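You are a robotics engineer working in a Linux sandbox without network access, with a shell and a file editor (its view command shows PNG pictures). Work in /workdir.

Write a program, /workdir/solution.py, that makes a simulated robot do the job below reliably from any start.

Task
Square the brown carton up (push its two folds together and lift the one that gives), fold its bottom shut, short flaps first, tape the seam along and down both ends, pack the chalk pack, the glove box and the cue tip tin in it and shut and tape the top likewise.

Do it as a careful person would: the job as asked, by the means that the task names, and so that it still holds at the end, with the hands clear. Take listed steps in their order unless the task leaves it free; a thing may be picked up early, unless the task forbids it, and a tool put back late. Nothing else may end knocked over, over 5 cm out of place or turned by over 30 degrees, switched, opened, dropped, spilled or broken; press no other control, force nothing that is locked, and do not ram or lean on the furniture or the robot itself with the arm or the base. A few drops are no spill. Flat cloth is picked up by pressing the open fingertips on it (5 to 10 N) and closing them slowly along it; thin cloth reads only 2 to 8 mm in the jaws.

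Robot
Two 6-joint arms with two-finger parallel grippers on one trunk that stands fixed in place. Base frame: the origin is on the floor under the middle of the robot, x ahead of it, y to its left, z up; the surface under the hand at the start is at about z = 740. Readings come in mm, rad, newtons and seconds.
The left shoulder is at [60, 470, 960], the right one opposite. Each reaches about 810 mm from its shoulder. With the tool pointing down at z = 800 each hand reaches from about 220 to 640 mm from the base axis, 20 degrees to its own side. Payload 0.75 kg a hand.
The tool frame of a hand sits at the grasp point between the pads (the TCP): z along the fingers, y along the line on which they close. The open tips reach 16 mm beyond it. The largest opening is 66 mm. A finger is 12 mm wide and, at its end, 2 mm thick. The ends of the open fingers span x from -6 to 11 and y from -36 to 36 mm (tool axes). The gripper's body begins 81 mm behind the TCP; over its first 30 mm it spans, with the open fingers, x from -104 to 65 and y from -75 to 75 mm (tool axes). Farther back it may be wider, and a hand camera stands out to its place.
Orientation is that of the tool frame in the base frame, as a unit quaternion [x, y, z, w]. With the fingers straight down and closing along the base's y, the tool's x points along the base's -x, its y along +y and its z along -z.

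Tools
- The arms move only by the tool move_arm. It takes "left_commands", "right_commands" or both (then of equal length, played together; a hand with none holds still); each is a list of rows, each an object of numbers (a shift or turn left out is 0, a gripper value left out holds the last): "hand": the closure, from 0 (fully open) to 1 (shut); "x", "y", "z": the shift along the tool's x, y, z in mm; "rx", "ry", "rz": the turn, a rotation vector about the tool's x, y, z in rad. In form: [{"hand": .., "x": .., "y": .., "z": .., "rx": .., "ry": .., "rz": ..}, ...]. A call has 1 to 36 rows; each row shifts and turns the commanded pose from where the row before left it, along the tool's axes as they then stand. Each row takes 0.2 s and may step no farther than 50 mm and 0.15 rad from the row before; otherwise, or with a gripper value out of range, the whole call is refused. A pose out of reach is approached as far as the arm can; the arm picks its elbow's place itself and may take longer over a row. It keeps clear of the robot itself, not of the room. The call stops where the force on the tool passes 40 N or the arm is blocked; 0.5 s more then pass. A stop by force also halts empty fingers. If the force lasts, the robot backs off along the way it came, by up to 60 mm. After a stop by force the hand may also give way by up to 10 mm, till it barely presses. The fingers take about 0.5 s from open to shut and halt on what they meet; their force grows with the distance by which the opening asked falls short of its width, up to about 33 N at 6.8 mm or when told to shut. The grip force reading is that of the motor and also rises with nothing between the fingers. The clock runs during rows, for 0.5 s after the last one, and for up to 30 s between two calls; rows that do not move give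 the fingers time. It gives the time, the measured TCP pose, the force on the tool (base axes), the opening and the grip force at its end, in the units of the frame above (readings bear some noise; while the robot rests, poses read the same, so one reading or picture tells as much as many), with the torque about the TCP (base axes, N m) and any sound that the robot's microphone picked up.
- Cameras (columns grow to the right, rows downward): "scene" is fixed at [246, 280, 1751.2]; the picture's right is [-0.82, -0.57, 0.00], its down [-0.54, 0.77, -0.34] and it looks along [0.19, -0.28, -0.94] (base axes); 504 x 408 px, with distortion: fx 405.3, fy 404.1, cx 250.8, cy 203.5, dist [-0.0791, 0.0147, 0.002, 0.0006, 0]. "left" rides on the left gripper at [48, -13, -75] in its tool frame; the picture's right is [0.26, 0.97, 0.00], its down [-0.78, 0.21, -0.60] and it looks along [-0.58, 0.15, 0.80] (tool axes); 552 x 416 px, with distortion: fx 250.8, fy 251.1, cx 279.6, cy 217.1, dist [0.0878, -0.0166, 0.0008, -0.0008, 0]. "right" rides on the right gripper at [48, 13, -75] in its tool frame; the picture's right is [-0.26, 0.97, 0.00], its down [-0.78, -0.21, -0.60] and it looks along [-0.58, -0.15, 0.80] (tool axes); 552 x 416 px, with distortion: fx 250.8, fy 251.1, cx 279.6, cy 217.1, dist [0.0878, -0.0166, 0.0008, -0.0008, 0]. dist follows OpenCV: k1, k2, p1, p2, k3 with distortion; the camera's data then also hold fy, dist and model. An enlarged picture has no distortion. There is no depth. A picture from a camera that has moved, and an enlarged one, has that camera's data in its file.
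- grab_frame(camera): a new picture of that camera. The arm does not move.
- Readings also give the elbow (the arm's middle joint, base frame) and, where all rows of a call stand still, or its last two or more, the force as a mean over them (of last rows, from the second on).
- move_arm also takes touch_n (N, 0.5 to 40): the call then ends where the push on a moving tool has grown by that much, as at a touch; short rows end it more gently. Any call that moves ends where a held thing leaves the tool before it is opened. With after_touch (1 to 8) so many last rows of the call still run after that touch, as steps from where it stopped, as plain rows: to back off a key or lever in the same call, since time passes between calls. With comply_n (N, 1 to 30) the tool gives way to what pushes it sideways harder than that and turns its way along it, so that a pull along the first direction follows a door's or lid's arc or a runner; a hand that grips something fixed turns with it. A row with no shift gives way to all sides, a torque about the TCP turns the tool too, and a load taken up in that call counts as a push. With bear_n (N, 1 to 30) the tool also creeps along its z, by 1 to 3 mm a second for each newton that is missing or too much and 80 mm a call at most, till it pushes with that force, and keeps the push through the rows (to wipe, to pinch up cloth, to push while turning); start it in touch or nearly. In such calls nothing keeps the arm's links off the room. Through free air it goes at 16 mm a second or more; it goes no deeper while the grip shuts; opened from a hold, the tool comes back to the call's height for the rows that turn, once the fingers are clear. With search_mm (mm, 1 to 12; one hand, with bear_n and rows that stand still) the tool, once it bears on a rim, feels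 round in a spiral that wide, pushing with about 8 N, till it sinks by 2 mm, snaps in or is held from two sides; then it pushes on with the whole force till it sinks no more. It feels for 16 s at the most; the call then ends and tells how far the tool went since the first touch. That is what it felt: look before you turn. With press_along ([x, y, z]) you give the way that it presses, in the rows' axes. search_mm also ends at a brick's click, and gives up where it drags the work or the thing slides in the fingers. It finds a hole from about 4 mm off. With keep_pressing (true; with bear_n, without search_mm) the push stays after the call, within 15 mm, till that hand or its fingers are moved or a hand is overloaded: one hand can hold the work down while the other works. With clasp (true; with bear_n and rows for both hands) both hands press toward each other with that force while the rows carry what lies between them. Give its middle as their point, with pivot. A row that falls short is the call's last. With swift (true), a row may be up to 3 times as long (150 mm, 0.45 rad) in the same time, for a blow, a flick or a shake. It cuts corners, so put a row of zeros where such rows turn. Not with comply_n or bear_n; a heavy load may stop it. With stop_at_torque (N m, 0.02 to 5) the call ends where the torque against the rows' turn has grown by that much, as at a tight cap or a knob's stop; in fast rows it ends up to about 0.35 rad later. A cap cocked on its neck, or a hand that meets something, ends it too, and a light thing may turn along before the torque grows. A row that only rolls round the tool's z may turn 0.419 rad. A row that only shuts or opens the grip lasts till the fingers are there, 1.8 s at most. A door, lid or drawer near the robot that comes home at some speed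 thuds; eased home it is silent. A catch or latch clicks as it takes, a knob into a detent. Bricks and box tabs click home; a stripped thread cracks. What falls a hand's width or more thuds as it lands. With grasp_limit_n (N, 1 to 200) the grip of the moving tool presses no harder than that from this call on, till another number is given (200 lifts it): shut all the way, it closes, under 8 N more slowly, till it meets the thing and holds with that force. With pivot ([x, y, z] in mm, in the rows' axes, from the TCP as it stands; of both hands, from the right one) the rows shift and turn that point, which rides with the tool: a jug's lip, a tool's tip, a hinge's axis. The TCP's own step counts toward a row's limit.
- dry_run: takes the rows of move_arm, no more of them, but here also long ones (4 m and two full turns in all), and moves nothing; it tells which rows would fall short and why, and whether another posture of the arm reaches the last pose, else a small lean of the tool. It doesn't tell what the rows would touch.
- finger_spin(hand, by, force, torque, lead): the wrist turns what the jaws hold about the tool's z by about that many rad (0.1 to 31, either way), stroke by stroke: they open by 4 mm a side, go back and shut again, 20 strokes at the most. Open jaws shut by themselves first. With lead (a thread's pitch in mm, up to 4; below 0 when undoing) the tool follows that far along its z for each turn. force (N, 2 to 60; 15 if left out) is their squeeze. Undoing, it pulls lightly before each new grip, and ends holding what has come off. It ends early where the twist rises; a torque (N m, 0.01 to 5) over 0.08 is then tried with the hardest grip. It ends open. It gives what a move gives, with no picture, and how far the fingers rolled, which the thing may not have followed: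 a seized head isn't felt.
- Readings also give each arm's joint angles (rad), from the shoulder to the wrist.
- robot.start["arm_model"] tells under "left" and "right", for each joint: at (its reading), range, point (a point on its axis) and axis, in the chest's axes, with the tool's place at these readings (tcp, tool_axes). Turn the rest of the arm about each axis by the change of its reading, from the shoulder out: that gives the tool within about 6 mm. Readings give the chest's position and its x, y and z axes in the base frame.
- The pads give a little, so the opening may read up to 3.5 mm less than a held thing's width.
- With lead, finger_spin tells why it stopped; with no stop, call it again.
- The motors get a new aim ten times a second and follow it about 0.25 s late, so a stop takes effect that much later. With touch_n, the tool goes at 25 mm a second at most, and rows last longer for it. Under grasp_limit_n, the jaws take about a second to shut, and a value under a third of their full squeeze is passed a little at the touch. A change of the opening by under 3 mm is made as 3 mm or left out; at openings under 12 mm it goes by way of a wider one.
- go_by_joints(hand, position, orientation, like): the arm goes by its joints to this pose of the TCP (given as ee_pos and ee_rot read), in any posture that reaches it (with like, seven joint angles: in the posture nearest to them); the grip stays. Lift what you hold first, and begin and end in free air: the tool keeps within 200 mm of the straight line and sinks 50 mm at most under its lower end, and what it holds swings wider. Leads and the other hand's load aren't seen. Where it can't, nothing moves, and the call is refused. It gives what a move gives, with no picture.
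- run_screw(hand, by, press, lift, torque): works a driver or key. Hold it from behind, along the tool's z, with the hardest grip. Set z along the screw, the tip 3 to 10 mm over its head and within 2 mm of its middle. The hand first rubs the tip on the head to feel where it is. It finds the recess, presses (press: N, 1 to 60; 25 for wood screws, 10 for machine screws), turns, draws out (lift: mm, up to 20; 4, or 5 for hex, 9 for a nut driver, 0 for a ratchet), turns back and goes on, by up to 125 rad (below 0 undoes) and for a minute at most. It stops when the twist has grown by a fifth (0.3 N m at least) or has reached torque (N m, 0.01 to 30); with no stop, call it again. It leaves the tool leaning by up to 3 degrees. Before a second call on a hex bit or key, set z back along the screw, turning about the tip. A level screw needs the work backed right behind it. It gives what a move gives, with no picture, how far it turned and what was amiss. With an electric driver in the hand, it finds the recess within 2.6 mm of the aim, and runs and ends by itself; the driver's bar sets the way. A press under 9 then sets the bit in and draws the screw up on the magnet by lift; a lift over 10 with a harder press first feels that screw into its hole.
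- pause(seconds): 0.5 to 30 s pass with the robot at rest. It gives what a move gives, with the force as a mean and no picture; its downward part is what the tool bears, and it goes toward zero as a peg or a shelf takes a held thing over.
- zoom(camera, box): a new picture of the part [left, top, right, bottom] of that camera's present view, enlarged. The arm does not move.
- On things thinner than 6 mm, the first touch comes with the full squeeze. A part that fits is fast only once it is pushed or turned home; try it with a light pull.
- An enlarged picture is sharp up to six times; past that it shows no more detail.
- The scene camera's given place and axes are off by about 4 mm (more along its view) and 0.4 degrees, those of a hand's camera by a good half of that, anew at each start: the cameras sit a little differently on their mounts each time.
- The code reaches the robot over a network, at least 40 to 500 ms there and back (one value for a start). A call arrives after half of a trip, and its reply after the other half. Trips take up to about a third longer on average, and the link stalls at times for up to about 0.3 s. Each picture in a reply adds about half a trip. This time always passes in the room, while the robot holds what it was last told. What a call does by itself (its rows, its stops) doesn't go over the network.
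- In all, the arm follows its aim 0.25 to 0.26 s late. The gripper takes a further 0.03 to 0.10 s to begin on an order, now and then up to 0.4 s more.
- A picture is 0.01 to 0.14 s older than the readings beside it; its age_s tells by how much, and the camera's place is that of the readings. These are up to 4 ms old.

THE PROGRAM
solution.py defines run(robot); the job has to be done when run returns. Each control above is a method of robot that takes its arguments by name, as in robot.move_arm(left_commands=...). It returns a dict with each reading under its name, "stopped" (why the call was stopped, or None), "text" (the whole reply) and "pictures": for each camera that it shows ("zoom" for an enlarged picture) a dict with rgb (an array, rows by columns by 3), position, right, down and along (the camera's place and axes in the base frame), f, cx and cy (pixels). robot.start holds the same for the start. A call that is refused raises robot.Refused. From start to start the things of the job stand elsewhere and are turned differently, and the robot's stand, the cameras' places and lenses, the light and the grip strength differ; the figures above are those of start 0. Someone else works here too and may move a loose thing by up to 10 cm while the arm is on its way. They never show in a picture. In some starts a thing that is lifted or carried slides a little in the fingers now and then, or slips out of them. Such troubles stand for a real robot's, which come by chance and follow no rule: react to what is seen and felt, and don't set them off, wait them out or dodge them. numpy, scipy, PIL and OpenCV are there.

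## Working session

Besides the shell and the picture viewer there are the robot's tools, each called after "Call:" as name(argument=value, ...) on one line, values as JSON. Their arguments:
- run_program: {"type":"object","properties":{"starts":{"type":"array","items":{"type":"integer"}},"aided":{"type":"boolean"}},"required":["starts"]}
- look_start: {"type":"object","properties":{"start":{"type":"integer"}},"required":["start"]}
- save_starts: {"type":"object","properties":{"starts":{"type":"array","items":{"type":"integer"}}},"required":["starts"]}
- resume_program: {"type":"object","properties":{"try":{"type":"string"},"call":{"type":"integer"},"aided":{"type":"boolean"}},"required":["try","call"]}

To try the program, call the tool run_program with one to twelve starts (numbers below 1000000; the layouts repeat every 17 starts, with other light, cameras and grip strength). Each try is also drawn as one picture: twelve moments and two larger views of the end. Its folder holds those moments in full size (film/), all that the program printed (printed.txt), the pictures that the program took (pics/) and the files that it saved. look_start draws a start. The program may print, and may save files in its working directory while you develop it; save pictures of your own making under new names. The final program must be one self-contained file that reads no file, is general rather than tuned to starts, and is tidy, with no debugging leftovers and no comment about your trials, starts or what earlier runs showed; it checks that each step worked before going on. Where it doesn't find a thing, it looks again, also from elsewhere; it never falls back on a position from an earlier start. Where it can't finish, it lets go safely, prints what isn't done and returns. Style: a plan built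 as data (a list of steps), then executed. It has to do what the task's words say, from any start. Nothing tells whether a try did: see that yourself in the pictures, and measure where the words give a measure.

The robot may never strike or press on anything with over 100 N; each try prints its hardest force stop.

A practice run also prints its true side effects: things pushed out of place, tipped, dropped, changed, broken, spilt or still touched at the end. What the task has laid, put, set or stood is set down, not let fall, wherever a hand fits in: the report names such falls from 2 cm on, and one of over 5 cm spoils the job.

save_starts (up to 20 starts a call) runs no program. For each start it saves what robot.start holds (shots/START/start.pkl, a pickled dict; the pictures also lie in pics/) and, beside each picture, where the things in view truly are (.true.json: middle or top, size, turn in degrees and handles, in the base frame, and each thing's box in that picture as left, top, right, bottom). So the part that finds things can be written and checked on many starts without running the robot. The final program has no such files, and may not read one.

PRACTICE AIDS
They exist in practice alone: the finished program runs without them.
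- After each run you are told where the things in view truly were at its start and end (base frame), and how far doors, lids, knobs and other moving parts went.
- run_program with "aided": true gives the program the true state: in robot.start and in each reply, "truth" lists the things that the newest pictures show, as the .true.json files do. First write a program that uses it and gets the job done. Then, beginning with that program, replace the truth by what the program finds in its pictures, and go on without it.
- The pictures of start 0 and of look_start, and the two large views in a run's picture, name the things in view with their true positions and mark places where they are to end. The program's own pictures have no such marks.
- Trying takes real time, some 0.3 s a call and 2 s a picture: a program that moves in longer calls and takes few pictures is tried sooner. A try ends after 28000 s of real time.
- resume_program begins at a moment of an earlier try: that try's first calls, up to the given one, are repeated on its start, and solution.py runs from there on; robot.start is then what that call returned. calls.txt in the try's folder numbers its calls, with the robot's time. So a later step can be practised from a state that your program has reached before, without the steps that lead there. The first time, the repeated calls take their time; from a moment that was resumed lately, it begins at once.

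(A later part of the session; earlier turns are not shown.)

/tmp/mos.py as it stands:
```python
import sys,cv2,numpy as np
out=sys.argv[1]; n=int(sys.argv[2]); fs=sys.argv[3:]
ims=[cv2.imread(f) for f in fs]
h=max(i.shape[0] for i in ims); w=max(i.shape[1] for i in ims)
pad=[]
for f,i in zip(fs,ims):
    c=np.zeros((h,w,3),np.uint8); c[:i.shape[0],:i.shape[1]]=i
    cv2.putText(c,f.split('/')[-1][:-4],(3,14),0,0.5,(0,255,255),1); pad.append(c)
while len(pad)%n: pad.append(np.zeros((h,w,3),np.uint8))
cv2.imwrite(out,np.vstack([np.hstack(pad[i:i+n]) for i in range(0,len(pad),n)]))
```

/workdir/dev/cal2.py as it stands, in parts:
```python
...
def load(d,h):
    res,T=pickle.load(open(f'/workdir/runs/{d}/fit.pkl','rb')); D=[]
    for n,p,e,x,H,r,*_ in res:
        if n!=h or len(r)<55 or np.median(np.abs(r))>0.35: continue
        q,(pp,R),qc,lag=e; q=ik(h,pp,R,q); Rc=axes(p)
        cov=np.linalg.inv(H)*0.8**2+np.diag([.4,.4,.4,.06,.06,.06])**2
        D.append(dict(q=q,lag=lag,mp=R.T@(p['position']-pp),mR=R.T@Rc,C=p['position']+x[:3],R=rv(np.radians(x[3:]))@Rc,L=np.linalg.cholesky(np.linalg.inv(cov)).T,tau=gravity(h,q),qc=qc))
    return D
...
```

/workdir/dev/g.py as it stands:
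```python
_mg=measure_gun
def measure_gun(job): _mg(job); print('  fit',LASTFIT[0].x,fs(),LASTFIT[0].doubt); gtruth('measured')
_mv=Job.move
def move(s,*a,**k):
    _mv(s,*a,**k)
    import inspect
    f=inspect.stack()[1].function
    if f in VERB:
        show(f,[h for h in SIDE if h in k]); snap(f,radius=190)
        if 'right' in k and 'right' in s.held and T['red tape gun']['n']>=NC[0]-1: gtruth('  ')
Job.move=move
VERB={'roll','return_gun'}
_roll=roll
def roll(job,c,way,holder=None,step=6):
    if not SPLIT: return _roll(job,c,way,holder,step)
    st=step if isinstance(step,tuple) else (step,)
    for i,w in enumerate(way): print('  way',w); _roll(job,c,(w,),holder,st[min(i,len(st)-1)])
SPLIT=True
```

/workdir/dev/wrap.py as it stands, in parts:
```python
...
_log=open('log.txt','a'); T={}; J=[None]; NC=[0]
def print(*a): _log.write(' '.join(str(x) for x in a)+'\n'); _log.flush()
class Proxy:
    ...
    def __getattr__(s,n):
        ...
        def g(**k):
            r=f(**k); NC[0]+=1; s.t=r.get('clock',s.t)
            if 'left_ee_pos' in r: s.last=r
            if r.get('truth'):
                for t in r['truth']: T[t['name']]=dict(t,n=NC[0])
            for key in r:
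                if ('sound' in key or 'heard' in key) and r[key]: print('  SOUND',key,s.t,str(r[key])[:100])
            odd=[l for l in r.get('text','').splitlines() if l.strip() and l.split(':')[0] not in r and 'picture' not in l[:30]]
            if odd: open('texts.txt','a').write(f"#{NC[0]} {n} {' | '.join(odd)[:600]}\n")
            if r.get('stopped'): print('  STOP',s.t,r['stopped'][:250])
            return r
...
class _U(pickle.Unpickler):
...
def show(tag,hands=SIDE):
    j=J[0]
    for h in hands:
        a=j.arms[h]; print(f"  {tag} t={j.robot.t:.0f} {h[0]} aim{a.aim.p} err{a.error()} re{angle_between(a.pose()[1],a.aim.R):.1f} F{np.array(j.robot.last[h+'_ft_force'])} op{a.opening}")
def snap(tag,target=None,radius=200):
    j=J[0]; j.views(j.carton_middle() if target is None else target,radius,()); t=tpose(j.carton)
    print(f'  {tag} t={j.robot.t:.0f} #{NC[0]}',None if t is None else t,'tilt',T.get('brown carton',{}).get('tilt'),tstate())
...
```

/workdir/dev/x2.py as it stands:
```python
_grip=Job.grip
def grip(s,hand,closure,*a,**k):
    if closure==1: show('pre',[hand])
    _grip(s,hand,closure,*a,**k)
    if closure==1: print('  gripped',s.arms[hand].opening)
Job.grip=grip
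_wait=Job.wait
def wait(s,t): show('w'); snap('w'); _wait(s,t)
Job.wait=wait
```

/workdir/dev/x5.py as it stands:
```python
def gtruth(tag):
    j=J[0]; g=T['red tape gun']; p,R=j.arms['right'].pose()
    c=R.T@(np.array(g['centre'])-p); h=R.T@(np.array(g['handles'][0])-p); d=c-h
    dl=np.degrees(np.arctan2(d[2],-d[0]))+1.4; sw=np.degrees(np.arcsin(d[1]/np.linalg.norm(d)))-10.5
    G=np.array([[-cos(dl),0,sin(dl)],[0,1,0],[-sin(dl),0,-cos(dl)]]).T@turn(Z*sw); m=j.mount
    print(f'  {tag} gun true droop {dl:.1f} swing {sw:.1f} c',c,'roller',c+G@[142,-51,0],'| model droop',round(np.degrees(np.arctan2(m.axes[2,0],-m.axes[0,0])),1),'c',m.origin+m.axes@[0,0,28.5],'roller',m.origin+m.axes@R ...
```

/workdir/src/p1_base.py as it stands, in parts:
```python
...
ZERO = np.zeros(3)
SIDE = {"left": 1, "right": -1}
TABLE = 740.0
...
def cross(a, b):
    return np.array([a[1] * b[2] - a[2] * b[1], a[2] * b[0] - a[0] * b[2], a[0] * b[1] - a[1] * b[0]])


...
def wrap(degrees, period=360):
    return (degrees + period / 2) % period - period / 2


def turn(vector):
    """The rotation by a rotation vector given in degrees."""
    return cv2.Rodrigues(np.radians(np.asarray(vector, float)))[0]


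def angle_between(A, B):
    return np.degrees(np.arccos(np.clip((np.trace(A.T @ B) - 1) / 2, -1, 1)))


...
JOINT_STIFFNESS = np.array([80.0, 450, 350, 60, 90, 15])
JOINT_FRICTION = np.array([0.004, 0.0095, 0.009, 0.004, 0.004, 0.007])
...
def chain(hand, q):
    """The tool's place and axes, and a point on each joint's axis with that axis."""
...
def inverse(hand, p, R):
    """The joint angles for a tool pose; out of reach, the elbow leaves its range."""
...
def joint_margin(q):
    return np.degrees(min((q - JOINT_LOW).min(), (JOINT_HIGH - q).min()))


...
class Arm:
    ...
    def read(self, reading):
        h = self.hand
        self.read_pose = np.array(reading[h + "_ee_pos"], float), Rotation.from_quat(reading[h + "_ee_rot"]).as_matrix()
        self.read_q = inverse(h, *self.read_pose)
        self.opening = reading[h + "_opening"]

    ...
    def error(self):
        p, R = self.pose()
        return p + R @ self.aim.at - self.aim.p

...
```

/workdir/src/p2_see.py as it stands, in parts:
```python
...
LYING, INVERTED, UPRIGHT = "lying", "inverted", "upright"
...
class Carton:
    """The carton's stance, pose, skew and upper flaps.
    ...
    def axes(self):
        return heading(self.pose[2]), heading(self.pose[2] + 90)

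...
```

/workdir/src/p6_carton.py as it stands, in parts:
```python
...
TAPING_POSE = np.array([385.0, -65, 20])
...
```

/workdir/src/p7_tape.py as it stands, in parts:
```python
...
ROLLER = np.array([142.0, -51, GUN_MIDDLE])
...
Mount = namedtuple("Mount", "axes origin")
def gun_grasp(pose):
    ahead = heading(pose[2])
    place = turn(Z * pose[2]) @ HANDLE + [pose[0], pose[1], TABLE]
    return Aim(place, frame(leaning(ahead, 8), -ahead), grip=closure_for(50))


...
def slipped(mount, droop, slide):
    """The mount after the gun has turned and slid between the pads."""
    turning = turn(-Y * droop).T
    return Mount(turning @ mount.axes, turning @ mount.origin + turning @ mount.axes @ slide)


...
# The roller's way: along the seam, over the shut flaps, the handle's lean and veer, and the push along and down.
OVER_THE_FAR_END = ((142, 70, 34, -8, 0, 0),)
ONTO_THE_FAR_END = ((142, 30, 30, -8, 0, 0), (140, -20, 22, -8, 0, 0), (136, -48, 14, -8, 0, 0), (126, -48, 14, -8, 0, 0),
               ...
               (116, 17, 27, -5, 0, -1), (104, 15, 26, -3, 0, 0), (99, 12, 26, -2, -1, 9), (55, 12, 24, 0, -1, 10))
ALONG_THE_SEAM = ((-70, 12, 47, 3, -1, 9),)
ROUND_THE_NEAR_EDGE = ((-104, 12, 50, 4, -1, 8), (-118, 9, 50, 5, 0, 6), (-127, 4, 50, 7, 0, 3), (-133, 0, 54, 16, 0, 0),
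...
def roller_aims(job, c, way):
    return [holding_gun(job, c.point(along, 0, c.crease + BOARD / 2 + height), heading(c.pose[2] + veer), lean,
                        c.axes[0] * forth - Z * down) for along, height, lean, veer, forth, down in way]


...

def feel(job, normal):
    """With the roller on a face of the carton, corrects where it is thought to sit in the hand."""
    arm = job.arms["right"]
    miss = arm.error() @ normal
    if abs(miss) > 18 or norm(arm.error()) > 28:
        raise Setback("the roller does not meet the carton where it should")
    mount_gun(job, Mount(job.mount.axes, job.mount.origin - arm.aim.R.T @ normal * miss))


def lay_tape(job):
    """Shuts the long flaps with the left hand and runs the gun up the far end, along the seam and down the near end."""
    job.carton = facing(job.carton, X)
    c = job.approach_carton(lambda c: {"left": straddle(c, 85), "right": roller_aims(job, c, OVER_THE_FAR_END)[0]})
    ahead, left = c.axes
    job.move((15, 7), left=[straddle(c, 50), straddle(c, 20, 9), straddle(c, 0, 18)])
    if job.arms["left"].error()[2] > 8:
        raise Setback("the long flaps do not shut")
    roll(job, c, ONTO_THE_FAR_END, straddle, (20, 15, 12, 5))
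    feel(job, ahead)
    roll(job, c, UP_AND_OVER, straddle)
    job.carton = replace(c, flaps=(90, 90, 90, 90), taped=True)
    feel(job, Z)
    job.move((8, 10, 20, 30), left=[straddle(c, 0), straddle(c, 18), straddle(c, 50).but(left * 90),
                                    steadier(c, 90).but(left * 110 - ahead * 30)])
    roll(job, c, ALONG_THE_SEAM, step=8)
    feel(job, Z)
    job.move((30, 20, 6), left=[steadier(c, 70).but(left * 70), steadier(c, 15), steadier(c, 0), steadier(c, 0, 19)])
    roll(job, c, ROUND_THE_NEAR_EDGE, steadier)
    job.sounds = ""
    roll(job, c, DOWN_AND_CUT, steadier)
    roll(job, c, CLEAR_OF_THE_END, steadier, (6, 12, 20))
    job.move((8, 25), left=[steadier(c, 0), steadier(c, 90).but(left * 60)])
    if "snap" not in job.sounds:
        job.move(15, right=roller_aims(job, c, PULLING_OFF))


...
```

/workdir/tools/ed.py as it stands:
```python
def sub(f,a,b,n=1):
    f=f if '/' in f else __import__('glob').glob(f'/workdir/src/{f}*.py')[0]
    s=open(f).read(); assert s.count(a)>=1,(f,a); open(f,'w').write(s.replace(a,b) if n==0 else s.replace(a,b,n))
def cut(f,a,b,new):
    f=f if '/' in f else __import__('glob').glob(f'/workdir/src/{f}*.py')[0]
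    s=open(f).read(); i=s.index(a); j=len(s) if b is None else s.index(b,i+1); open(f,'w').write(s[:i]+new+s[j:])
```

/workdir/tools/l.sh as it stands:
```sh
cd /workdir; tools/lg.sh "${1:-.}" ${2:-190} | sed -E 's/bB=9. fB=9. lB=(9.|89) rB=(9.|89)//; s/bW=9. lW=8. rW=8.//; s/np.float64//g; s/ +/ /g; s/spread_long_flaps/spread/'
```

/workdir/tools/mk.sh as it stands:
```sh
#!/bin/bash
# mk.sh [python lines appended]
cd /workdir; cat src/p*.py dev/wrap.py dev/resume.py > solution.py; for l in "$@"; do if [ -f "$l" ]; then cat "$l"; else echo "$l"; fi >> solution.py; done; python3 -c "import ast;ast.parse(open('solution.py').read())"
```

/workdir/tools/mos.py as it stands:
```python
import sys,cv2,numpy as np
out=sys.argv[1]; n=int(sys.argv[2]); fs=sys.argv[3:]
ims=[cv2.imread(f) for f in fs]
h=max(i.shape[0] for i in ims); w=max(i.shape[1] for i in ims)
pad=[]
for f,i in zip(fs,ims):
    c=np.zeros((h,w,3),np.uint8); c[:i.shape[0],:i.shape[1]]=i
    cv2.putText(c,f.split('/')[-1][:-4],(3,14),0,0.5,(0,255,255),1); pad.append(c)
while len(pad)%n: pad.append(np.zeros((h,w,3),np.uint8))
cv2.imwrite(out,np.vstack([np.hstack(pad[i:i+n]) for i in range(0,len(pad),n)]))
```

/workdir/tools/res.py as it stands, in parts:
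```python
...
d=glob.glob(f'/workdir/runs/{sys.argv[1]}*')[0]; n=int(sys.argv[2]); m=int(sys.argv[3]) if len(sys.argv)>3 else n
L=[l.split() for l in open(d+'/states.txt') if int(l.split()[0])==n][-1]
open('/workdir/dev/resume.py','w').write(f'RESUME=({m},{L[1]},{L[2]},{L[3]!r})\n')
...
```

```bash
cd /workdir && for r in 038 039 040 041 044 045 047; do echo "--- $r"; grep -n "^ONTO_THE_FAR\|^UP_AND_OVER\|^FAR_\|^WAY\|^ *way *=" -A1 runs/${r}_start14/solution.py | cut -c1-200 | head -6; cat runs/${r}_start14/log.txt | sed -E 's/bB=.*rB=9.//; s/bW=.*//; s/\| model droop.*//; s/np.float64//g; s/ c \[.*//; s/ +/ /g' | grep -E "droop|SOUND|^\(" | cut -c1-120 | head -14; done
```

```text
--- 038
 lifted gun true droop 38.0 swing 0.3
 5s gun true droop 38.1 swing 0.3
 (150, 110, 28) gun true droop 38.7 swing 0.7
 (142, 40, 20) gun true droop 38.6 swing 0.2
--- 039
1564:    way = heading(c.pose[2] - 40)
1565-    return Aim(c.point(-32, 0, c.crease + BOARD / 2 + height), frame(leaning(way, 45), way), c.axes[0] * forth - Z * down, 0,
--
1571:    way = heading(c.pose[2] - 100)
1572-    return Aim(c.point(50, 0, c.crease + BOARD / 2 + height), frame(leaning(way, 40), -way), c.axes[0] * forth - Z * down, 1,
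--
 measured gun true droop 38.3 swing 0.3
 gun true droop 38.6 swing 0.6
 gun true droop 40.5 swing 2.1
 gun true droop 39.8 swing 1.9
 gun true droop 34.3 swing 18.1
 gun true droop 35.6 swing -5.0
--- 040
1544:ONTO_THE_FAR_END = ((142, 30, 30, 0, 0), (140, -20, 22, 0, 0), (136, -52, 13, 0, 0), (126, -52, 13, 0, 0), (125.5, -52, 13, -6, 0))
1545:UP_AND_OVER = ((125.5, -52, 13, -7, 0), (125.5, -28, 19, -7, 0), (125.5, -8, 24, -6, 0), (124, 6, 26, -2, -1), (116, 17, 27, 0, -1),
1546-               (104, 15, 26, 0, 0), (99, 12, 26, -1, 9), (55, 12, 24, -1, 10))
--
1562:    way = heading(c.pose[2] - 40)
1563-    return Aim(c.point(-32, 0, c.crease + BOARD / 2 + height), frame(leaning(way, 45), way), c.axes[0] * forth - Z * down, 0,
 measured gun true droop 38.2 swing 0.2
 gun true droop 38.1 swing 2.2
 SOUND heard 347.2 rip, rip, rip
 gun true droop 40.8 swing 2.2
 SOUND heard 360.5 rip, rip, rip
 gun true droop 37.3 swing 2.5
 SOUND heard 369.6 rip
 gun true droop 36.3 swing -2.2
 gun true droop 33.7 swing -8.4
 gun true droop 37.4 swing -7.5
 SOUND heard 385.0 snap
 gun true droop 15.9 swing 0.4
 gun true droop 9.1 swing 0.1
--- 041
1544:ONTO_THE_FAR_END = ((142, 30, 30, 0, 0), (140, -20, 22, 0, 0), (136, -52, 13, 0, 0), (126, -52, 13, 0, 0), (125.5, -52, 13, -6, 0))
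1545:UP_AND_OVER = ((125.5, -52, 13, -7, 0), (125.5, -28, 19, -7, 0), (125.5, -8, 24, -6, 0), (124, 6, 26, -2, -1), (116, 17, 27, 0, -1),
1546-               (104, 15, 26, 0, 0), (99, 12, 26, -1, 9), (55, 12, 24, -1, 10))
--
1562:    way = heading(c.pose[2] - 40)
1563-    return Aim(c.point(-32, 0, c.crease + BOARD / 2 + height), frame(leaning(way, 45), way), c.axes[0] * forth - Z * down, 0,
 SOUND heard 347.4 rip, rip, rip
 SOUND heard 360.6 rip, rip, rip
 SOUND heard 366.9 rip
(-108, 12, 51, -1, 9) err [-4.4 -0.1 -3.1] F [3.7, 2.4, 2.3] rot [ 1.7 1.3 -0.5] [ 62. -41. 147. 72. 17. 46.]
 gun true droop 36.7 swing 3.4
(-120, 11, 52, 0, 5) err [-5. -1. -8.3] F [2.1, 4.2, -1.1] rot [ 0.9 1.7 -0.4] [ 67. -43. 150. 68. 13. 51.]
 gun true droop 36.5 swing 0.3
(-131, 5, 52, 0, 2) err [-0.5 -2.4 -2.2] F [2.1, 4.4, -0.6] rot [ 0.4 0.1 -0.2] [ 70. -45. 151. 62. 9. 58.]
 gun true droop 36.4 swing 0.5
(-134, -6, 53, 0, 1) err [ 2.5 -4.4 -0.2] F [1.3, -0.2, -2.3] rot [ 0. -0.5 -0.2] [ 73. -44. 154. 84. 6. 36.]
 gun true droop 36.3 swing 0.3
(-127, -16, 53, 2, 0) err [ 6. -4.8 2. ] F [-0.6, -0.2, -1.2] rot [-0.5 -1.5 -0. ] [ 70. -42. 155. 108. 9. 10.]
 gun true droop 36.4 swing -0.2
(-125.5, -20, 53, 6, 0) err [ 8.2 -6.2 3.4] F [-3.5, -1.2, -0.1] rot [-1.1 -2.2 0.2] [ 70. -41. 156. 115. 10. 4.]
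--- 044
1544:ONTO_THE_FAR_END = ((142, 30, 30, 0, 0), (140, -20, 22, 0, 0), (136, -52, 13, 0, 0), (126, -52, 13, 0, 0), (125.5, -52, 13, -6, 0))
1545:UP_AND_OVER = ((125.5, -52, 13, -7, 0), (125.5, -28, 19, -7, 0), (125.5, -8, 24, -6, 0), (124, 6, 26, -2, -1), (116, 17, 27, 0, -1),
1546-               (104, 15, 26, 0, 0), (99, 12, 26, -1, 9), (55, 12, 24, -1, 10))
--
1562:    way = heading(c.pose[2] - 40)
1563-    return Aim(c.point(-32, 0, c.crease + BOARD / 2 + height), frame(leaning(way, 45), way), c.axes[0] * forth - Z * down, 0,
(-134, -20, 60, 0, 0, 12) err [ 2.9 -3.1 0.4] F [0.7, -1.2, 0.1] rot [-0.4 -0.9 0.1] [ 72. -43. 171. 168. 32. -48.]
 gun true droop 36.6 swing -0.5
(-125.5, -20, 62, 4, 0, 12) err [ 4.9 -5. 1.9] F [-3.3, -1.0, 1.7] rot [-0.4 -1.3 -0.3] [ 71. -39. 172. 169. 38. -51.]
 gun true droop 35.8 swing -0.8
(-125.5, -40, 62, 5, 0, 12) err [ 7.5 -7.7 4.1] F [-0.1, -0.7, 1.0] rot [-0.8 -1.8 -0.8] [ 71. -30. 174. 171. 49. -54.]
 gun true droop 34.4 swing -1.8
(-125.5, -62, 61, 5, 0, 12) err [ 7.9 -4.6 5.5] F [-3.2, -0.5, 2.0] rot [-0.7 -1.9 -0.3] [ 69. -19. 175. 170. 60. -54.]
 gun true droop 34.5 swing -2.2
(-125.5, -62, 50, 5, 0, 12) err [10.1 -7.3 6.7] F [0.1, 0.1, -9.3] rot [-0.6 -2.5 -0.6] [ 50. -32. 167. 131. 43. -16.]
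 gun true droop 34.9 swing -2.2
(-128, -60, 38, 4, 0, 12) err [ 7.6 -5.4 3.2] F [-6.6, -2.0, -4.6] rot [-0.5 -2. -0.1] [ 37. -31. 156. 100. 48. 19.]
 gun true droop 34.5 swing -1.7
(-131, -58, 30, 4, 0, 12) err [5.5 0.1 3.7] F [-8.4, -2.7, -2.9] rot [-0. -2.1 0.7] [ 33. -27. 149. 89. 53. 34.]
 gun true droop 31.4 swing -2.5
--- 045
1544:ONTO_THE_FAR_END = ((142, 30, 30, 0, 0), (140, -20, 22, 0, 0), (136, -52, 13, 0, 0), (126, -52, 13, 0, 0), (125.5, -52, 13, -6, 0))
1545:UP_AND_OVER = ((125.5, -52, 13, -7, 0), (125.5, -28, 19, -7, 0), (125.5, -8, 24, -6, 0), (124, 6, 26, -2, -1), (116, 17, 27, 0, -1),
1546-               (104, 15, 26, 0, 0), (99, 12, 26, -1, 9), (55, 12, 24, -1, 10))
--
1562:    way = heading(c.pose[2] - 40)
1563-    return Aim(c.point(-32, 0, c.crease + BOARD / 2 + height), frame(leaning(way, 45), way), c.axes[0] * forth - Z * down, 0,
(-110, 12, 52, -1, 7) err [-3.9 -0.5 -2.7] F [2.2, 1.8, 2.3] rot [ 1.5 1.1 -0.6] [ 63. -41. 149. 74. 16. 44.]
 gun true droop 37.3 swing 3.1
(-118, 9, 52, 0, 6) err [ -6.3 -3.3 -10.8] F [2.7, 3.9, -2.1] rot [ 0.7 2.1 -0.6] [ 66. -43. 150. 72. 13. 47.]
 gun true droop 37.0 swing 0.5
(-123, 4, 52, 2, 5) err [ 0.7 -5.1 -5.4] F [2.4, 4.1, -0.5] rot [ 0.5 0.3 -0.8] [ 67. -43. 151. 73. 12. 46.]
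 gun true droop 36.8 swing 0.2
(-125.5, -4, 53, 5, 2) err [ 6.9 -6.4 3. ] F [0.2, 1.1, -0.1] rot [-0.4 -1.7 -0.2] [ 70. -43. 153. 88. 9. 31.]
 gun true droop 35.9 swing -1.6
(-125.5, -12, 54, 6, 0) err [11.5 -8.9 5.3] F [-0.7, -0.9, -1.5] rot [-1.7 -2.7 -0.4] [ 71. -42. 155. 113. 8. 6.]
 gun true droop 35.5 swing -3.8
(-125.5, -30, 55, 6, 0) err [12.4 -9. 5.6] F [-0.5, -0.4, -0.3] rot [-1.6 -3. -0.1] [ 72. -40. 159. 149. 11. -31.]
 gun true droop 35.0 swing -4.3
(-125.5, -60, 55, 6, 0) err [11.7 -6.1 7.4] F [0.0, 0.6, 0.2] rot [-1.3 -3. 0.1] [ 72. -33. 163. 163. 21. -46.]
 gun true droop 35.2 swing -3.7
--- 047
1545:ONTO_THE_FAR_END = ((142, 30, 30, -8, 0, 0), (140, -20, 22, -8, 0, 0), (136, -48, 14, -8, 0, 0), (126, -48, 14, -8, 0, 0),
1546-                    (125.5, -48, 14, -8, -6, 0))
1547:UP_AND_OVER = ((125.5, -48, 14, -8, -7, 0), (125.5, -28, 19, -8, -7, 0), (125.5, -8, 24, -8, -6, 0), (124, 6, 26, -7, -2, -1),
1548-               (116, 17, 27, -5, 0, -1), (104, 15, 26, -3, 0, 0), (99, 12, 26, -2, -1, 9), (55, 12, 24, 0, -1, 10))
--
1563:    way = heading(c.pose[2] - 40)
(125.5, -48, 14, -8, -6, 0) err [ -7.9 -1.7 -12.6] rot [ 0.4 2.9 -0.5] [31. 30. 62. 52. 64. 89.]
 gun true droop 39.1 swing 2.5
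 SOUND heard 346.8 rip, rip
 SOUND heard 348.8 rip
(55, 12, 24, 0, -1, 10) err [-4.1 -3.7 -5.2] rot [-0.1 1.1 -0.3] [33. 7. 89. 56. 61. 74.]
 gun true droop 43.3 swing 3.9
 SOUND heard 362.0 rip, rip, rip, rip
(-70, 12, 47, 3, -1, 9) err [-5.8 -0. -2.4] rot [ 1.3 1.2 -0.7] [ 46. -31. 139. 75. 36. 39.]
 gun true droop 42.2 swing 4.1
 SOUND heard 372.7 rip
 SOUND heard 373.7 rip
(-126, -10, 66, 16, 6, 0) err [-1.8 2.3 -1.4] rot [-0. -0.7 0.9] [ 35. -41. 166. 98. 56. -14.]
 gun true droop 40.2 swing 1.7
 SOUND heard 375.6 rip
```

```bash
cd /workdir && ls runs/059_start14/pics | grep png | tail -12; ls runs/059_start14/film | tail -5; ls runs/03[89]_start14/pics runs/04[01]_start14/pics | grep -E "right.png|:"
```

```text
513_right.png
514_zoom.png
515_left.png
516_right.png
518_zoom.png
519_right.png
521_zoom.png
522_right.png
527_zoom.png
528_left.png
530_zoom.png
531_left.png
07_652s.png
08_688s.png
09_727s.png
10_770s.png
11_776s.png
runs/038_start14/pics:
241_right.png
245_right.png
248_right.png
253_right.png
259_right.png
263_right.png
runs/039_start14/pics:
190_right.png
195_right.png
203_right.png
206_right.png
211_right.png
221_right.png
225_right.png
233_right.png
236_right.png
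239_right.png
runs/040_start14/pics:
234_right.png
238_right.png
241_right.png
281_right.png
runs/041_start14/pics:
```

```bash
cd /workdir && python3 tools/mos.py /tmp/m1.png 3 runs/038_start14/pics/{248,253,259,263}_right.png runs/059_start14/pics/528_left.png runs/059_start14/pics/531_left.png
```

```text
(no output)
```

View /tmp/m1.png

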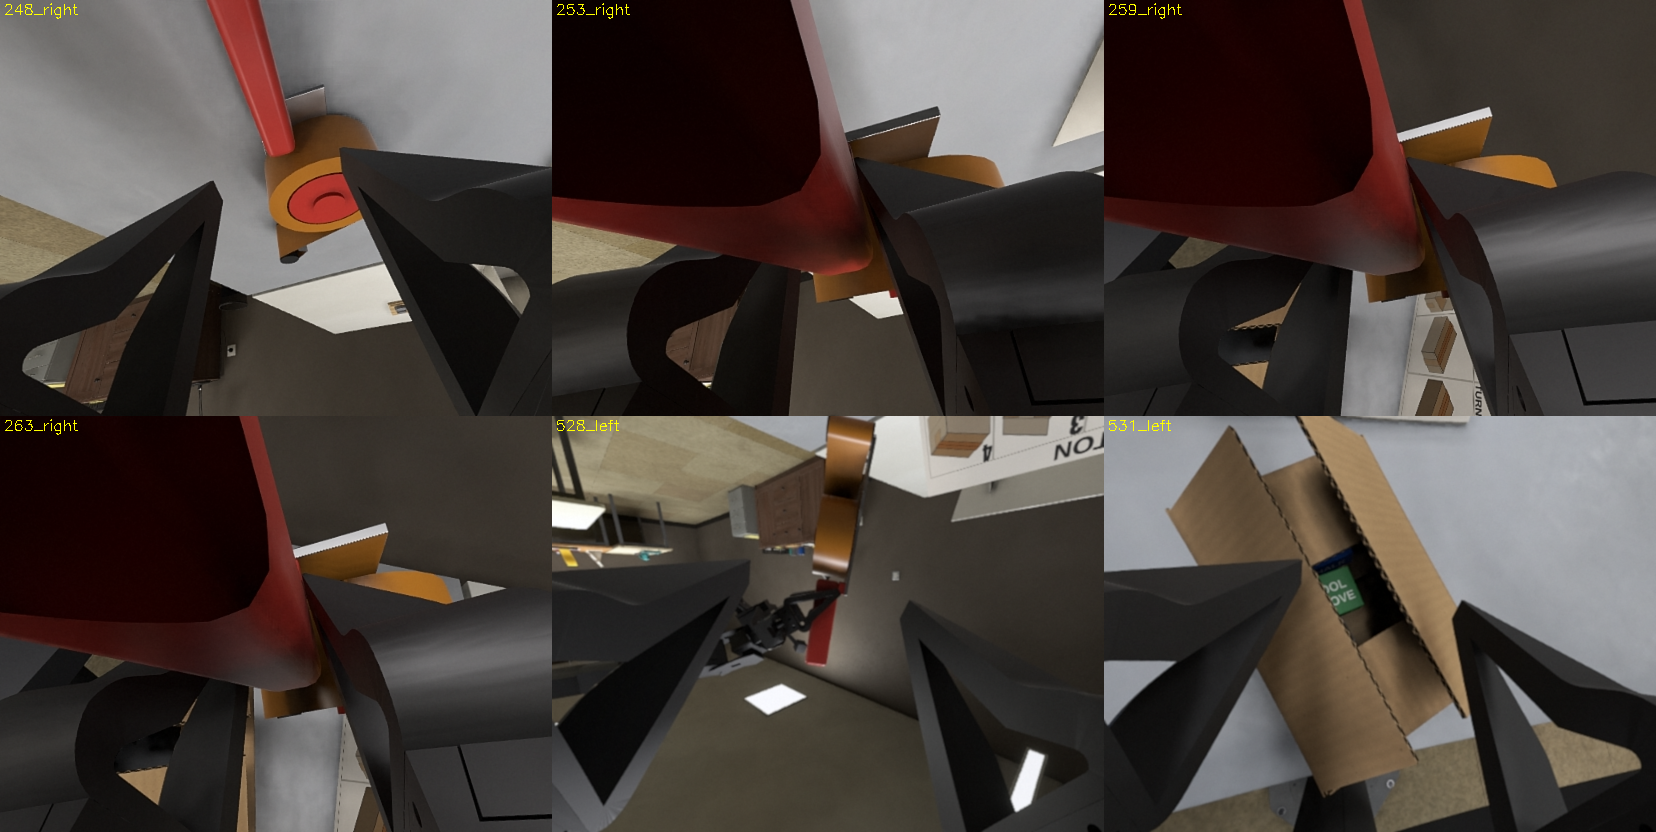

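```bash
cd /workdir && python3 -c "
import cv2,numpy as np
i=cv2.imread('runs/059_start14/pics/528_left.png')[120:270,130:330]
j=cv2.imread('runs/059_start14/pics/527_zoom.png')
a=cv2.resize((255*(i/255.)**0.6).astype('uint8'),None,fx=4,fy=4,interpolation=cv2.INTER_CUBIC); b=cv2.resize((255*(j/255.)**0.6).astype('uint8'),(741,600))
cv2.imwrite('/tmp/m1.png',np.hstack([a,b]))"
cat > dev/t30.py <<'E'
exec(''.join(open(f).read() for f in sorted(__import__('glob').glob('/workdir/src/p*.py'))))
np.set_printoptions(precision=0,suppress=True,linewidth=200)
class Jb: pass
def mk(droop):
    pose=np.array([548,-497,-10.]); aim=gun_grasp(pose); p,R=aim.p,aim.R
    j=Jb(); j.mount=slipped(Mount(R.T @ turn(Z * pose[2]), R.T @ ([pose[0], pose[1], TABLE] - p)), droop-8, ZERO); return j
if __name__=='__main__':
  for st in (INVERTED,UPRIGHT):
    c=Carton(st,TAPING_POSE)
    for v in (-8,0,4):
      for droop in (34,42):
        j=mk(droop); out=[]
        for w in ((142,70,34),(142,30,30),(140,-20,22),(136,-48,14),(125,-8,24),(99,12,26)):
            a=roller_aims(j,c,[w+(v,0,0)])[0]; q=inverse('right',a.tcp,a.R); out.append(f"{np.degrees(q)}{joint_margin(q):.0f}")
        print(st,v,droop,out[2],out[3],out[5])
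E
python3 dev/t30.py
```

```text
inverted -8 34 [34. 29. 63. 54. 59. 83.]41 [32. 38. 51. 53. 66. 91.]29 [36. 16. 78. 55. 53. 78.]47
inverted -8 42 [36. 29. 59. 42. 59. 92.]37 [34. 39. 46. 42. 68. 99.]24 [38. 16. 75. 42. 53. 90.]47
inverted 0 34 [32. 34. 55. 56. 69. 79.]33 [31. 45. 39. 54. 77. 90.]17 [33. 20. 73. 57. 63. 73.]50
inverted 0 42 [34. 33. 52. 45. 68. 87.]30 [33. 46. 33. 45. 79. 96.]11 [36. 19. 71. 46. 61. 82.]49
inverted 4 34 [31. 37. 50. 56. 74. 78.]28 [31. 50. 29. 55. 83. 91.]7 [32. 22. 69. 58. 68. 71.]47
inverted 4 42 [33. 36. 48. 47. 73. 84.]26 [32. 52. 22. 46. 86. 97.]-0 [35. 21. 68. 48. 66. 79.]46
upright -8 34 [34. 32. 73. 62. 52. 70.]38 [32. 40. 62. 59. 59. 79.]30 [36. 19. 88. 65. 47. 64.]41
upright -8 42 [36. 30. 71. 49. 50. 81.]40 [34. 39. 59. 47. 59. 89.]31 [38. 18. 86. 51. 44. 77.]38
upright 0 34 [32. 36. 66. 61. 62. 67.]34 [31. 45. 52. 58. 69. 78.]25 [33. 22. 83. 64. 57. 60.]48
upright 0 42 [34. 34. 65. 50. 59. 75.]36 [33. 44. 50. 48. 68. 85.]26 [36. 20. 82. 53. 53. 70.]47
upright 4 34 [31. 38. 62. 60. 67. 66.]32 [31. 49. 46. 57. 74. 78.]21 [32. 24. 80. 63. 62. 59.]46
upright 4 42 [33. 36. 62. 51. 64. 73.]34 [32. 47. 45. 48. 73. 84.]23 [35. 22. 80. 54. 57. 67.]48
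```

View /tmp/m1.png

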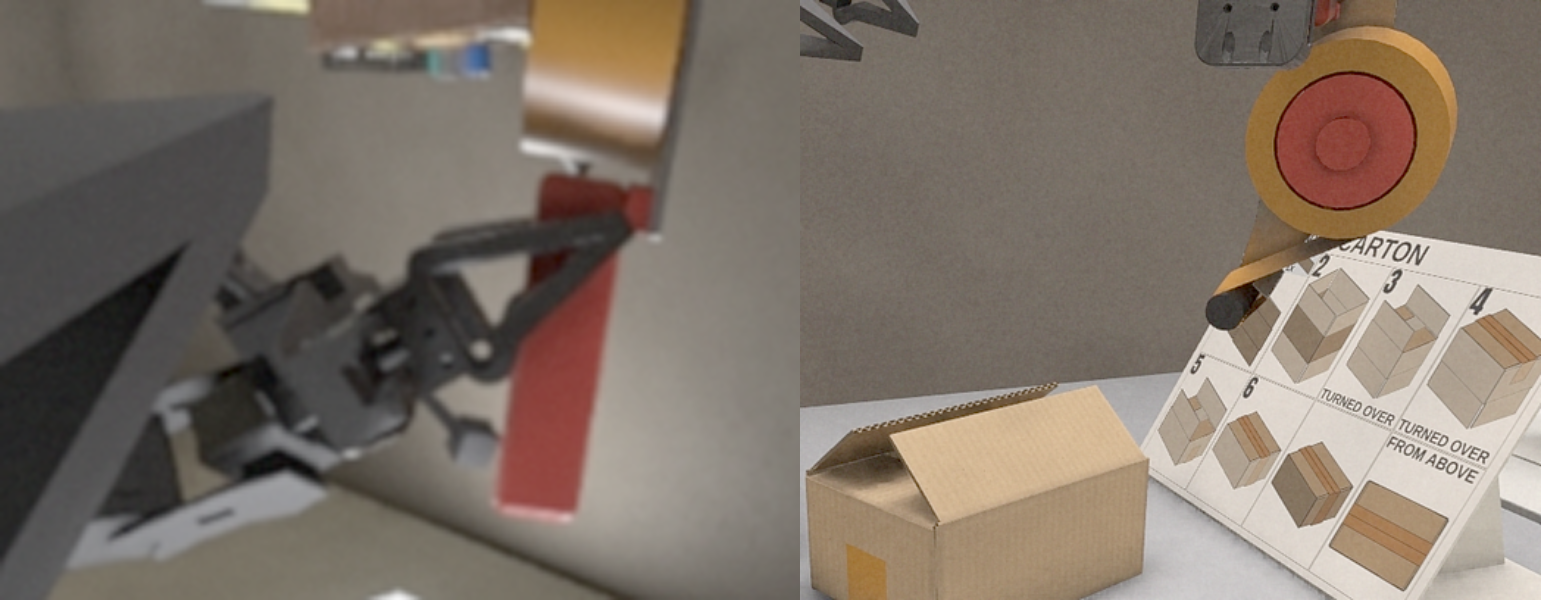

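```bash
cd /workdir && cat > dev/t31.py <<'E'
exec(open('/workdir/dev/t30.py').read().split("if __name__")[0])
np.set_printoptions(precision=2)
for st in (INVERTED,UPRIGHT):
    c=Carton(st,TAPING_POSE); j=mk(38)
    for w in ((125,-48,14,-1),(125,-48,20,-1),(125,-8,24,-1),(99,12,26,0),(-70,12,47,3),(-126,-10,70,16),(-126,-46,45,10)):
        a=roller_aims(j,c,[w+(0,0)])[0]; q=inverse('right',a.tcp,a.R); p,R,pts,ax=chain('right',q)
        Jm=np.array([cross(x,a.p-o) for o,x in zip(pts,ax)]).T
        C=Jm@np.diag(1/JOINT_STIFFNESS/1000)@Jm.T; B=np.array([*c.axes,Z])
        print(st,w,np.degrees(q).round(),'C',(B@C@B.T)[[0,1,2,0,0,1],[0,1,2,1,2,2]],'fric',np.abs(B@Jm*JOINT_FRICTION).sum(1))
E
python3 dev/t31.py
```

```text
inverted (125, -48, 14, -1) [32. 40. 46. 50. 74. 91.] C [ 3.67  5.58  1.61 -2.38  0.51  0.79] fric [ 6.9   4.45 10.05]
inverted (125, -48, 20, -1) [33. 32. 62. 52. 65. 80.] C [ 3.63  5.45  1.69 -2.45  0.77  0.68] fric [ 7.09  4.53 10.45]
inverted (125, -8, 24, -1) [34. 27. 63. 51. 64. 80.] C [ 3.53  5.44  1.79 -2.5   0.85  0.62] fric [ 6.52  4.42 10.78]
inverted (99, 12, 26, 0) [35. 19. 72. 52. 62. 77.] C [ 3.5   5.02  1.77 -2.41  0.88  0.58] fric [ 6.34  4.31 10.68]
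inverted (-70, 12, 47, 3) [ 49. -25. 134.  72.  32.  41.] C [ 2.79  2.56  1.85 -1.91  1.25  0.15] fric [ 5.91  4.5  10.17]
inverted (-126, -10, 70, 16) [ 45. -34. 165. 113.  49. -29.] C [ 1.98  2.05  2.67 -1.43  1.    0.66] fric [ 5.78  3.93 10.43]
inverted (-126, -46, 45, 10) [ 48. -27. 146.  83.  38.  24.] C [ 2.87  2.13  1.62 -1.51  1.16  0.47] fric [6.69 4.61 9.25]
upright (125, -48, 14, -1) [32. 41. 58. 54. 65. 80.] C [ 3.76  5.46  1.57 -2.36  0.66  0.77] fric [8.06 4.72 9.89]
upright (125, -48, 20, -1) [33. 34. 71. 58. 58. 69.] C [ 3.69  5.31  1.61 -2.43  0.9   0.64] fric [ 8.16  4.95 10.2 ]
upright (125, -8, 24, -1) [34. 29. 74. 57. 56. 68.] C [ 3.58  5.28  1.7  -2.49  0.98  0.56] fric [ 7.63  4.87 10.56]
upright (99, 12, 26, 0) [35. 21. 83. 59. 55. 65.] C [ 3.53  4.86  1.67 -2.4   1.    0.53] fric [ 7.43  4.78 10.43]
upright (-70, 12, 47, 3) [ 49. -17. 143. 101.  31.   7.] C [ 2.49  2.86  1.74 -1.66  1.14  0.53] fric [6.6  5.25 9.84]
upright (-126, -10, 70, 16) [ 45.  -3. 171. 132.  69. -64.] C [ 2.48  2.24  2.64 -1.49  1.25  0.66] fric [7.05 4.76 9.14]
upright (-126, -46, 45, 10) [ 48. -14. 154. 109.  41.  -9.] C [ 2.68  2.33  1.61 -1.17  1.17  0.79] fric [7.77 5.16 9.05]
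```

```bash
cd /workdir && python3 tools/mos.py /tmp/m1.png 2 runs/059_start14/film/{10,11}*.png; tail -5 runs/059_start14/calls.txt; tail -30 runs/060_start14/log.txt | sed -E 's/bB=.*rB=9.//; s/bW=.*//; s/\| model droop.*//; s/np.float64//g; s/ +/ /g' | grep -v "#" | cut -c1-150
```

```text
482 762.9 s move_arm
483 763.7 s move_arm
484 769.5 s move_arm
485 774.1 s move_arm
486 775.8 s move_arm
 roll t=778 l aim[431.9 -39.6 845. ] err[1.4 1.5 0.9] re0.3 F[ 3.9 0.9 16.6] op0.0
 roll t=778 r aim[ 262.9 -104.4 799. ] err[ 3.9 8.6 17.7] re3.2 F[-10.5 -10.5 6.9] op22.7
 gun true droop 60.2 swing 5.6 c [-28.6 22.5 30. ] roller [-101.2 -14.4 157. ] 
 way (-145, -42, 32, 6, 0, 0)
 roll t=779 l aim[431.9 -39.6 845. ] err[1.2 1.3 1.1] re0.5 F[ 1.2 1.3 18. ] op0.0
 roll t=779 r aim[ 249.9 -109.4 803. ] err[ 4.5 -0.5 6.2] re0.5 F[ 5.1 3.7 -3.9] op22.7
 gun true droop 60.7 swing 5.1 c [-29.1 22.4 31. ] roller [-100.6 -15.9 158.2] 
 way (-155, -20, 34, 6, 0, 0)
 roll t=781 l aim[431.9 -39.6 845. ] err[1.2 1.3 1.2] re0.5 F[ 2.5 -0.7 17.7] op0.0
 roll t=781 r aim[ 240.5 -113. 825. ] err[ 4. -0.1 5.9] re0.5 F[ 3.1 4.2 -5. ] op22.7
 gun true droop 60.4 swing 4.8 c [-29.5 22.3 31.3] roller [-101.4 -16.6 158.1] 
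 way (-155, 60, 34, 6, 0, 0)
 roll t=782 l aim[431.9 -39.6 845. ] err[1.2 1.4 1.1] re0.4 F[-0.6 2.3 16.7] op0.0
 roll t=782 r aim[ 240.5 -113. 905. ] err[1.1 0.2 4.6] re0.5 F[ 1.1 1.1 -7.8] op22.7
 gun true droop 60.1 swing 5.0 c [-29.6 22.1 30.2] roller [-102.4 -16.5 156.6] 
 return_gun t=798 r aim[ 508. -507.6 786.5] err[1.6 0.9 5.4] re1.2 F[ 1.2 -1.1 1.1] op22.0
 gun true droop 17.4 swing 0.2 c [-37.4 16.2 7.3] roller [-173.1 -34.2 49.9] 
 return_gun t=800 r aim[ 508. -507.6 764.5] err[-1.1 2.6 2.2] re1.5 F[-0.6 0.1 0.3] op22.0
 gun true droop 8.7 swing 0.1 c [-36.9 16.1 1.6] roller [-177.3 -34.7 23.2] 
 return_gun t=804 r aim[ 491.6 -504.7 885.3] err[1.6 2.1 1.8] re1.6 F[-0.7 -0.4 -3.9] op50.0
```

View /tmp/m1.png

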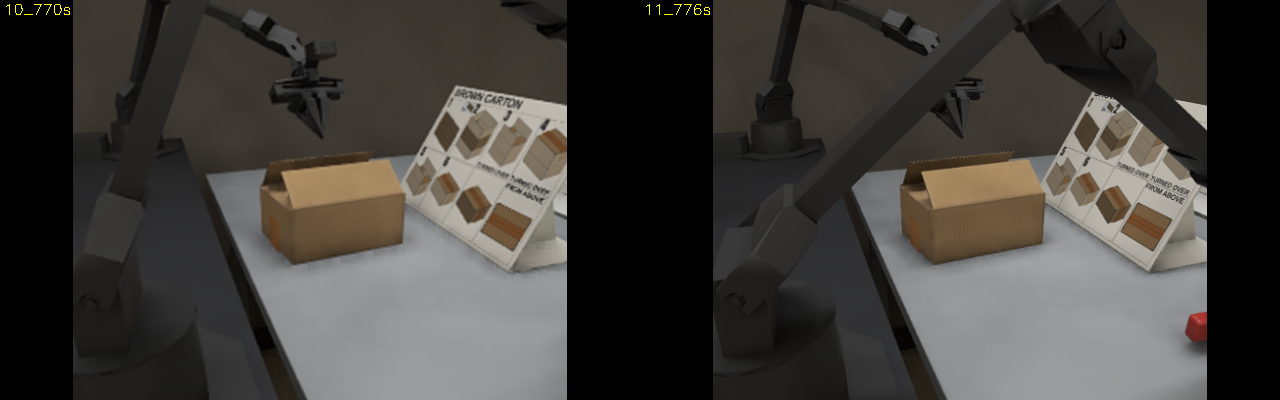

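```bash
cd /workdir && cat > dev/st.py <<'E'
import sys,glob,os
os.chdir('/tmp')
exec(''.join(open(f).read() for f in sorted(glob.glob('/workdir/src/p*.py')))+open('/workdir/dev/wrap.py').read().replace("def print(*a)","def _p(*a)"))
def state(run,n):
    d=glob.glob(f'/workdir/runs/{run}*')[0]
    L=[l.split() for l in open(d+'/states.txt') if int(l.split()[0])==n][-1]
    u=_U(io.BytesIO(zlib.decompress(base64.b64decode(L[3])))); u.robot=None; return u.load()
E
cat > /tmp/a.py <<'E'
exec(open('/workdir/dev/st.py').read())
for run in ('059','060'):
  j=state(run,17)
  for h,a in j.arms.items():
    print(run,h,a.command[0],a.read_pose[0],angle_between(a.command[1],a.read_pose[1]),a.error(),np.degrees(a.read_q),np.degrees(a.q-a.offset))
  print(j.mount.origin+j.mount.axes@ROLLER)
E
python3 /tmp/a.py
```

```text
059 left [410.3  25.3 950.7] [400.6  16.1 943.1] 1.5496967548434706 [-9.9 -5.9 -4.4] [-46.4  24.3  87.4 -32.3  38.3  55.1] [-45.3  23.9  87.4 -32.5  38.   55.4]
059 right [  91.1 -200.2 1018.9] [ 145.2 -196.   894.2] 16.324514739403067 [ 85.9  26.  -71.9] [ 44.1  15.1 169.3 135.9  81.4 -79. ] [ 72.6 -49.5 161.8  93.1  14.7  20.3]
[-145.6  -23.4  108.4]
060 left [410.6  25.3 950.7] [409.4  23.4 941.9] 0.6569794710816719 [-1.2  1.3 -5.6] [-45.2  24.3  87.8 -33.   37.9  56. ] [-45.3  23.9  87.3 -32.5  38.   55.4]
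060 right [  91.4 -199.5 1019.7] [  95.2 -199.8 1023.5] 0.4732204386603351 [ 5.  -0.6  9.1] [ 69.9 -50.3 160.6  86.3  17.4  25.6] [ 71.6 -49.2 161.5  92.3  16.   20.9]
[-146.9  -23.4  107. ]
```

```bash
cd /workdir && cat runs/060_start14/log.txt | sed -n '/way (-118/,/way (-145/p' | sed -E 's/bB=.*rB=9.//; s/bW=.*//; s/\| model droop.*//; s/np.float64//g; s/ c \[.*//; s/ +/ /g' | grep -v "#\| l aim" | cut -c1-150; sed -n '505,525p' runs/060_start14/calls.txt | grep move | tr '\n' ';'; cat runs/0[45]*/texts.txt 2>/dev/null | cut -c1-300 | sort | uniq | tail
```

```text
 way (-118, 9, 50, 5, 0, 6)
 roll t=763 r aim[275.1 -99.8 854. ] err[ 3.6 -2.9 2.5] re1.0 F[3.4 3.2 0.9] op22.7
 gun true droop 49.2 swing 4.7
 way (-127, 4, 50, 7, 0, 3)
 roll t=764 r aim[ 266.7 -103. 849. ] err[ 0.4 -4.1 -1.4] re1.1 F[ 0.8 2.2 -2.3] op22.7
 gun true droop 48.9 swing 4.4
 way (-133, 0, 54, 16, 0, 0)
 roll t=766 r aim[ 261.1 -105.1 845. ] err[ 2.7 -0.7 2.6] re0.5 F[-0.5 1.1 -0.7] op22.7
 gun true droop 49.2 swing 4.6
 way (-133, -6, 69, 16, 0, 0)
 roll t=769 r aim[ 261.1 -105.1 839. ] err[1.4 2.7 3.2] re0.7 F[ 2.1 1.9 -4.3] op22.7
 gun true droop 48.9 swing 4.2
 way (-126, -10, 70, 16, 6, 0)
 roll t=770 r aim[ 267.6 -102.6 835. ] err[ 3.8 3.4 12.5] re2.4 F[-10.1 -4.9 3.3] op22.7
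 gun true droop 48.7 swing 4.7
 way (-126, -46, 70, 16, 6, 0)
 roll t=772 r aim[ 267.6 -102.6 799. ] err[11.2 11.8 37.7] re5.8 F[-8.5 -4.9 9.9] op23.0
 gun true droop 59.3 swing 6.3
 way (-126, -46, 45, 10, 5, 0)
 roll t=776 r aim[ 267.6 -102.6 799. ] err[ 3.3 23.3 41.3] re7.0 F[-10.1 -9.6 9.3] op23.0
 gun true droop 60.5 swing 6.7
 way (-131, -46, 29, 6, 4, 0)
 roll t=778 r aim[ 262.9 -104.4 799. ] err[ 3.9 8.6 17.7] re3.2 F[-10.5 -10.5 6.9] op22.7
 gun true droop 60.2 swing 5.6
 way (-145, -42, 32, 6, 0, 0)
505 762.1 s move_arm;507 763.4 s move_arm;509 764.5 s move_arm;511 766.2 s move_arm;513 769.0 s move_arm;515 770.1 s move_arm;517 772.0 s move_arm;519 775.5 s move_arm;521 777.9 s move_arm;523 779.4 s move_arm;525 780.7 s move_arm;#267 move_arm clock: 420.9
#271 move_arm clock: 428.7
#275 move_arm clock: 431.8
#276 move_arm clock: 433.4
#279 pause clock: 436.2
#282 move_arm clock: 438.9
```

```bash
cd /workdir && cat > /tmp/e.py <<'E'
exec(open('/workdir/tools/ed.py').read())
cut('p7','OVER_THE_FAR_END =','ALONG_THE_SEAM =','''OVER_THE_FAR_END = ((142, 70, 34, -4, 0, 0),)
ONTO_THE_FAR_END = ((142, 30, 30, -3, 0, 0), (140, -15, 22, -1, 0, 0), (136, -42, 14, -1, 0, 0), (126, -42, 14, -1, 0, 0),
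                    (125.5, -42, 14, -1, -4.5, 0))
UP_AND_OVER = ((125.5, -42, 14, -1, -4.5, 0), (125.5, -24, 19, -1, -4.5, 0), (125.5, -4, 24, -1, -4.5, 0), (124, 8, 26, -1, -2, -1),
               (116, 17, 27, 0, 0, -1), (104, 15, 26, 0, 0, 0), (99, 12, 26, 0, -1, 9), (55, 12, 24, 0, -1, 10))
''')
sub('p7','def feel(job, normal):','def feel(job, normal, give=0):')
sub('p7','miss = arm.error() @ normal\n','miss = arm.error() @ normal + give\n')
sub('p7','feel(job, ahead)','feel(job, ahead, 4)')
E
cat tools/ed.py; python3 /tmp/e.py
python3 - <<'E'
s=open('/workdir/dev/wrap.py').read()
s=s.replace("            if r.get('stopped'): print","            if n=='move_arm' and not r.get('stopped') and s.t-t0<0.2*max(len(k.get(h+'_commands',[])) for h in SIDE): print('  SHORT',s.t-t0,r['text'][:900])\n            if r.get('stopped'): print").replace("r=f(**k); NC[0]+=1;","t0=s.t; r=f(**k); NC[0]+=1;")
open('/workdir/dev/wrap.py','w').write(s)
s=open('/workdir/dev/g.py').read()
s=s.replace("show(f,[h for h in SIDE if h in k]); snap(f,radius=190)","show(f,['right']); snap(f,s.arms['right'].aim.p+Z*40,radius=170); print('   q',np.degrees(s.arms['right'].read_q).round())")
open('/workdir/dev/g.py','w').write(s)
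E
tools/mk.sh dev/x2.py dev/x5.py dev/g.py "LAST=18"
cat > tools/gl.sh <<'E'
cd /workdir; cat runs/$(ls runs | tail -1)/log.txt | sed -E 's/bB=.*rB=9.//; s/bW=.*//; s/\| model droop.*//; s/np.float64//g; s/ c \[.*//; s/ +/ /g; s/gun true//; s/roll t=[0-9]+ r aim\[[^]]*\]//' | grep -v "roll t=.*#\| l aim" | tr '\n' ' ' | sed -E 's/ (way|==|carton|tape gun|return_gun)/\n\1/g; s/ +/ /g' | cut -c1-${1:-200}
E
chmod +x tools/gl.sh
```

```text
def sub(f,a,b,n=1):
    f=f if '/' in f else __import__('glob').glob(f'/workdir/src/{f}*.py')[0]
    s=open(f).read(); assert s.count(a)>=1,(f,a); open(f,'w').write(s.replace(a,b) if n==0 else s.replace(a,b,n))
def cut(f,a,b,new):
    f=f if '/' in f else __import__('glob').glob(f'/workdir/src/{f}*.py')[0]
    s=open(f).read(); i=s.index(a); j=len(s) if b is None else s.index(b,i+1); open(f,'w').write(s[:i]+new+s[j:])
```

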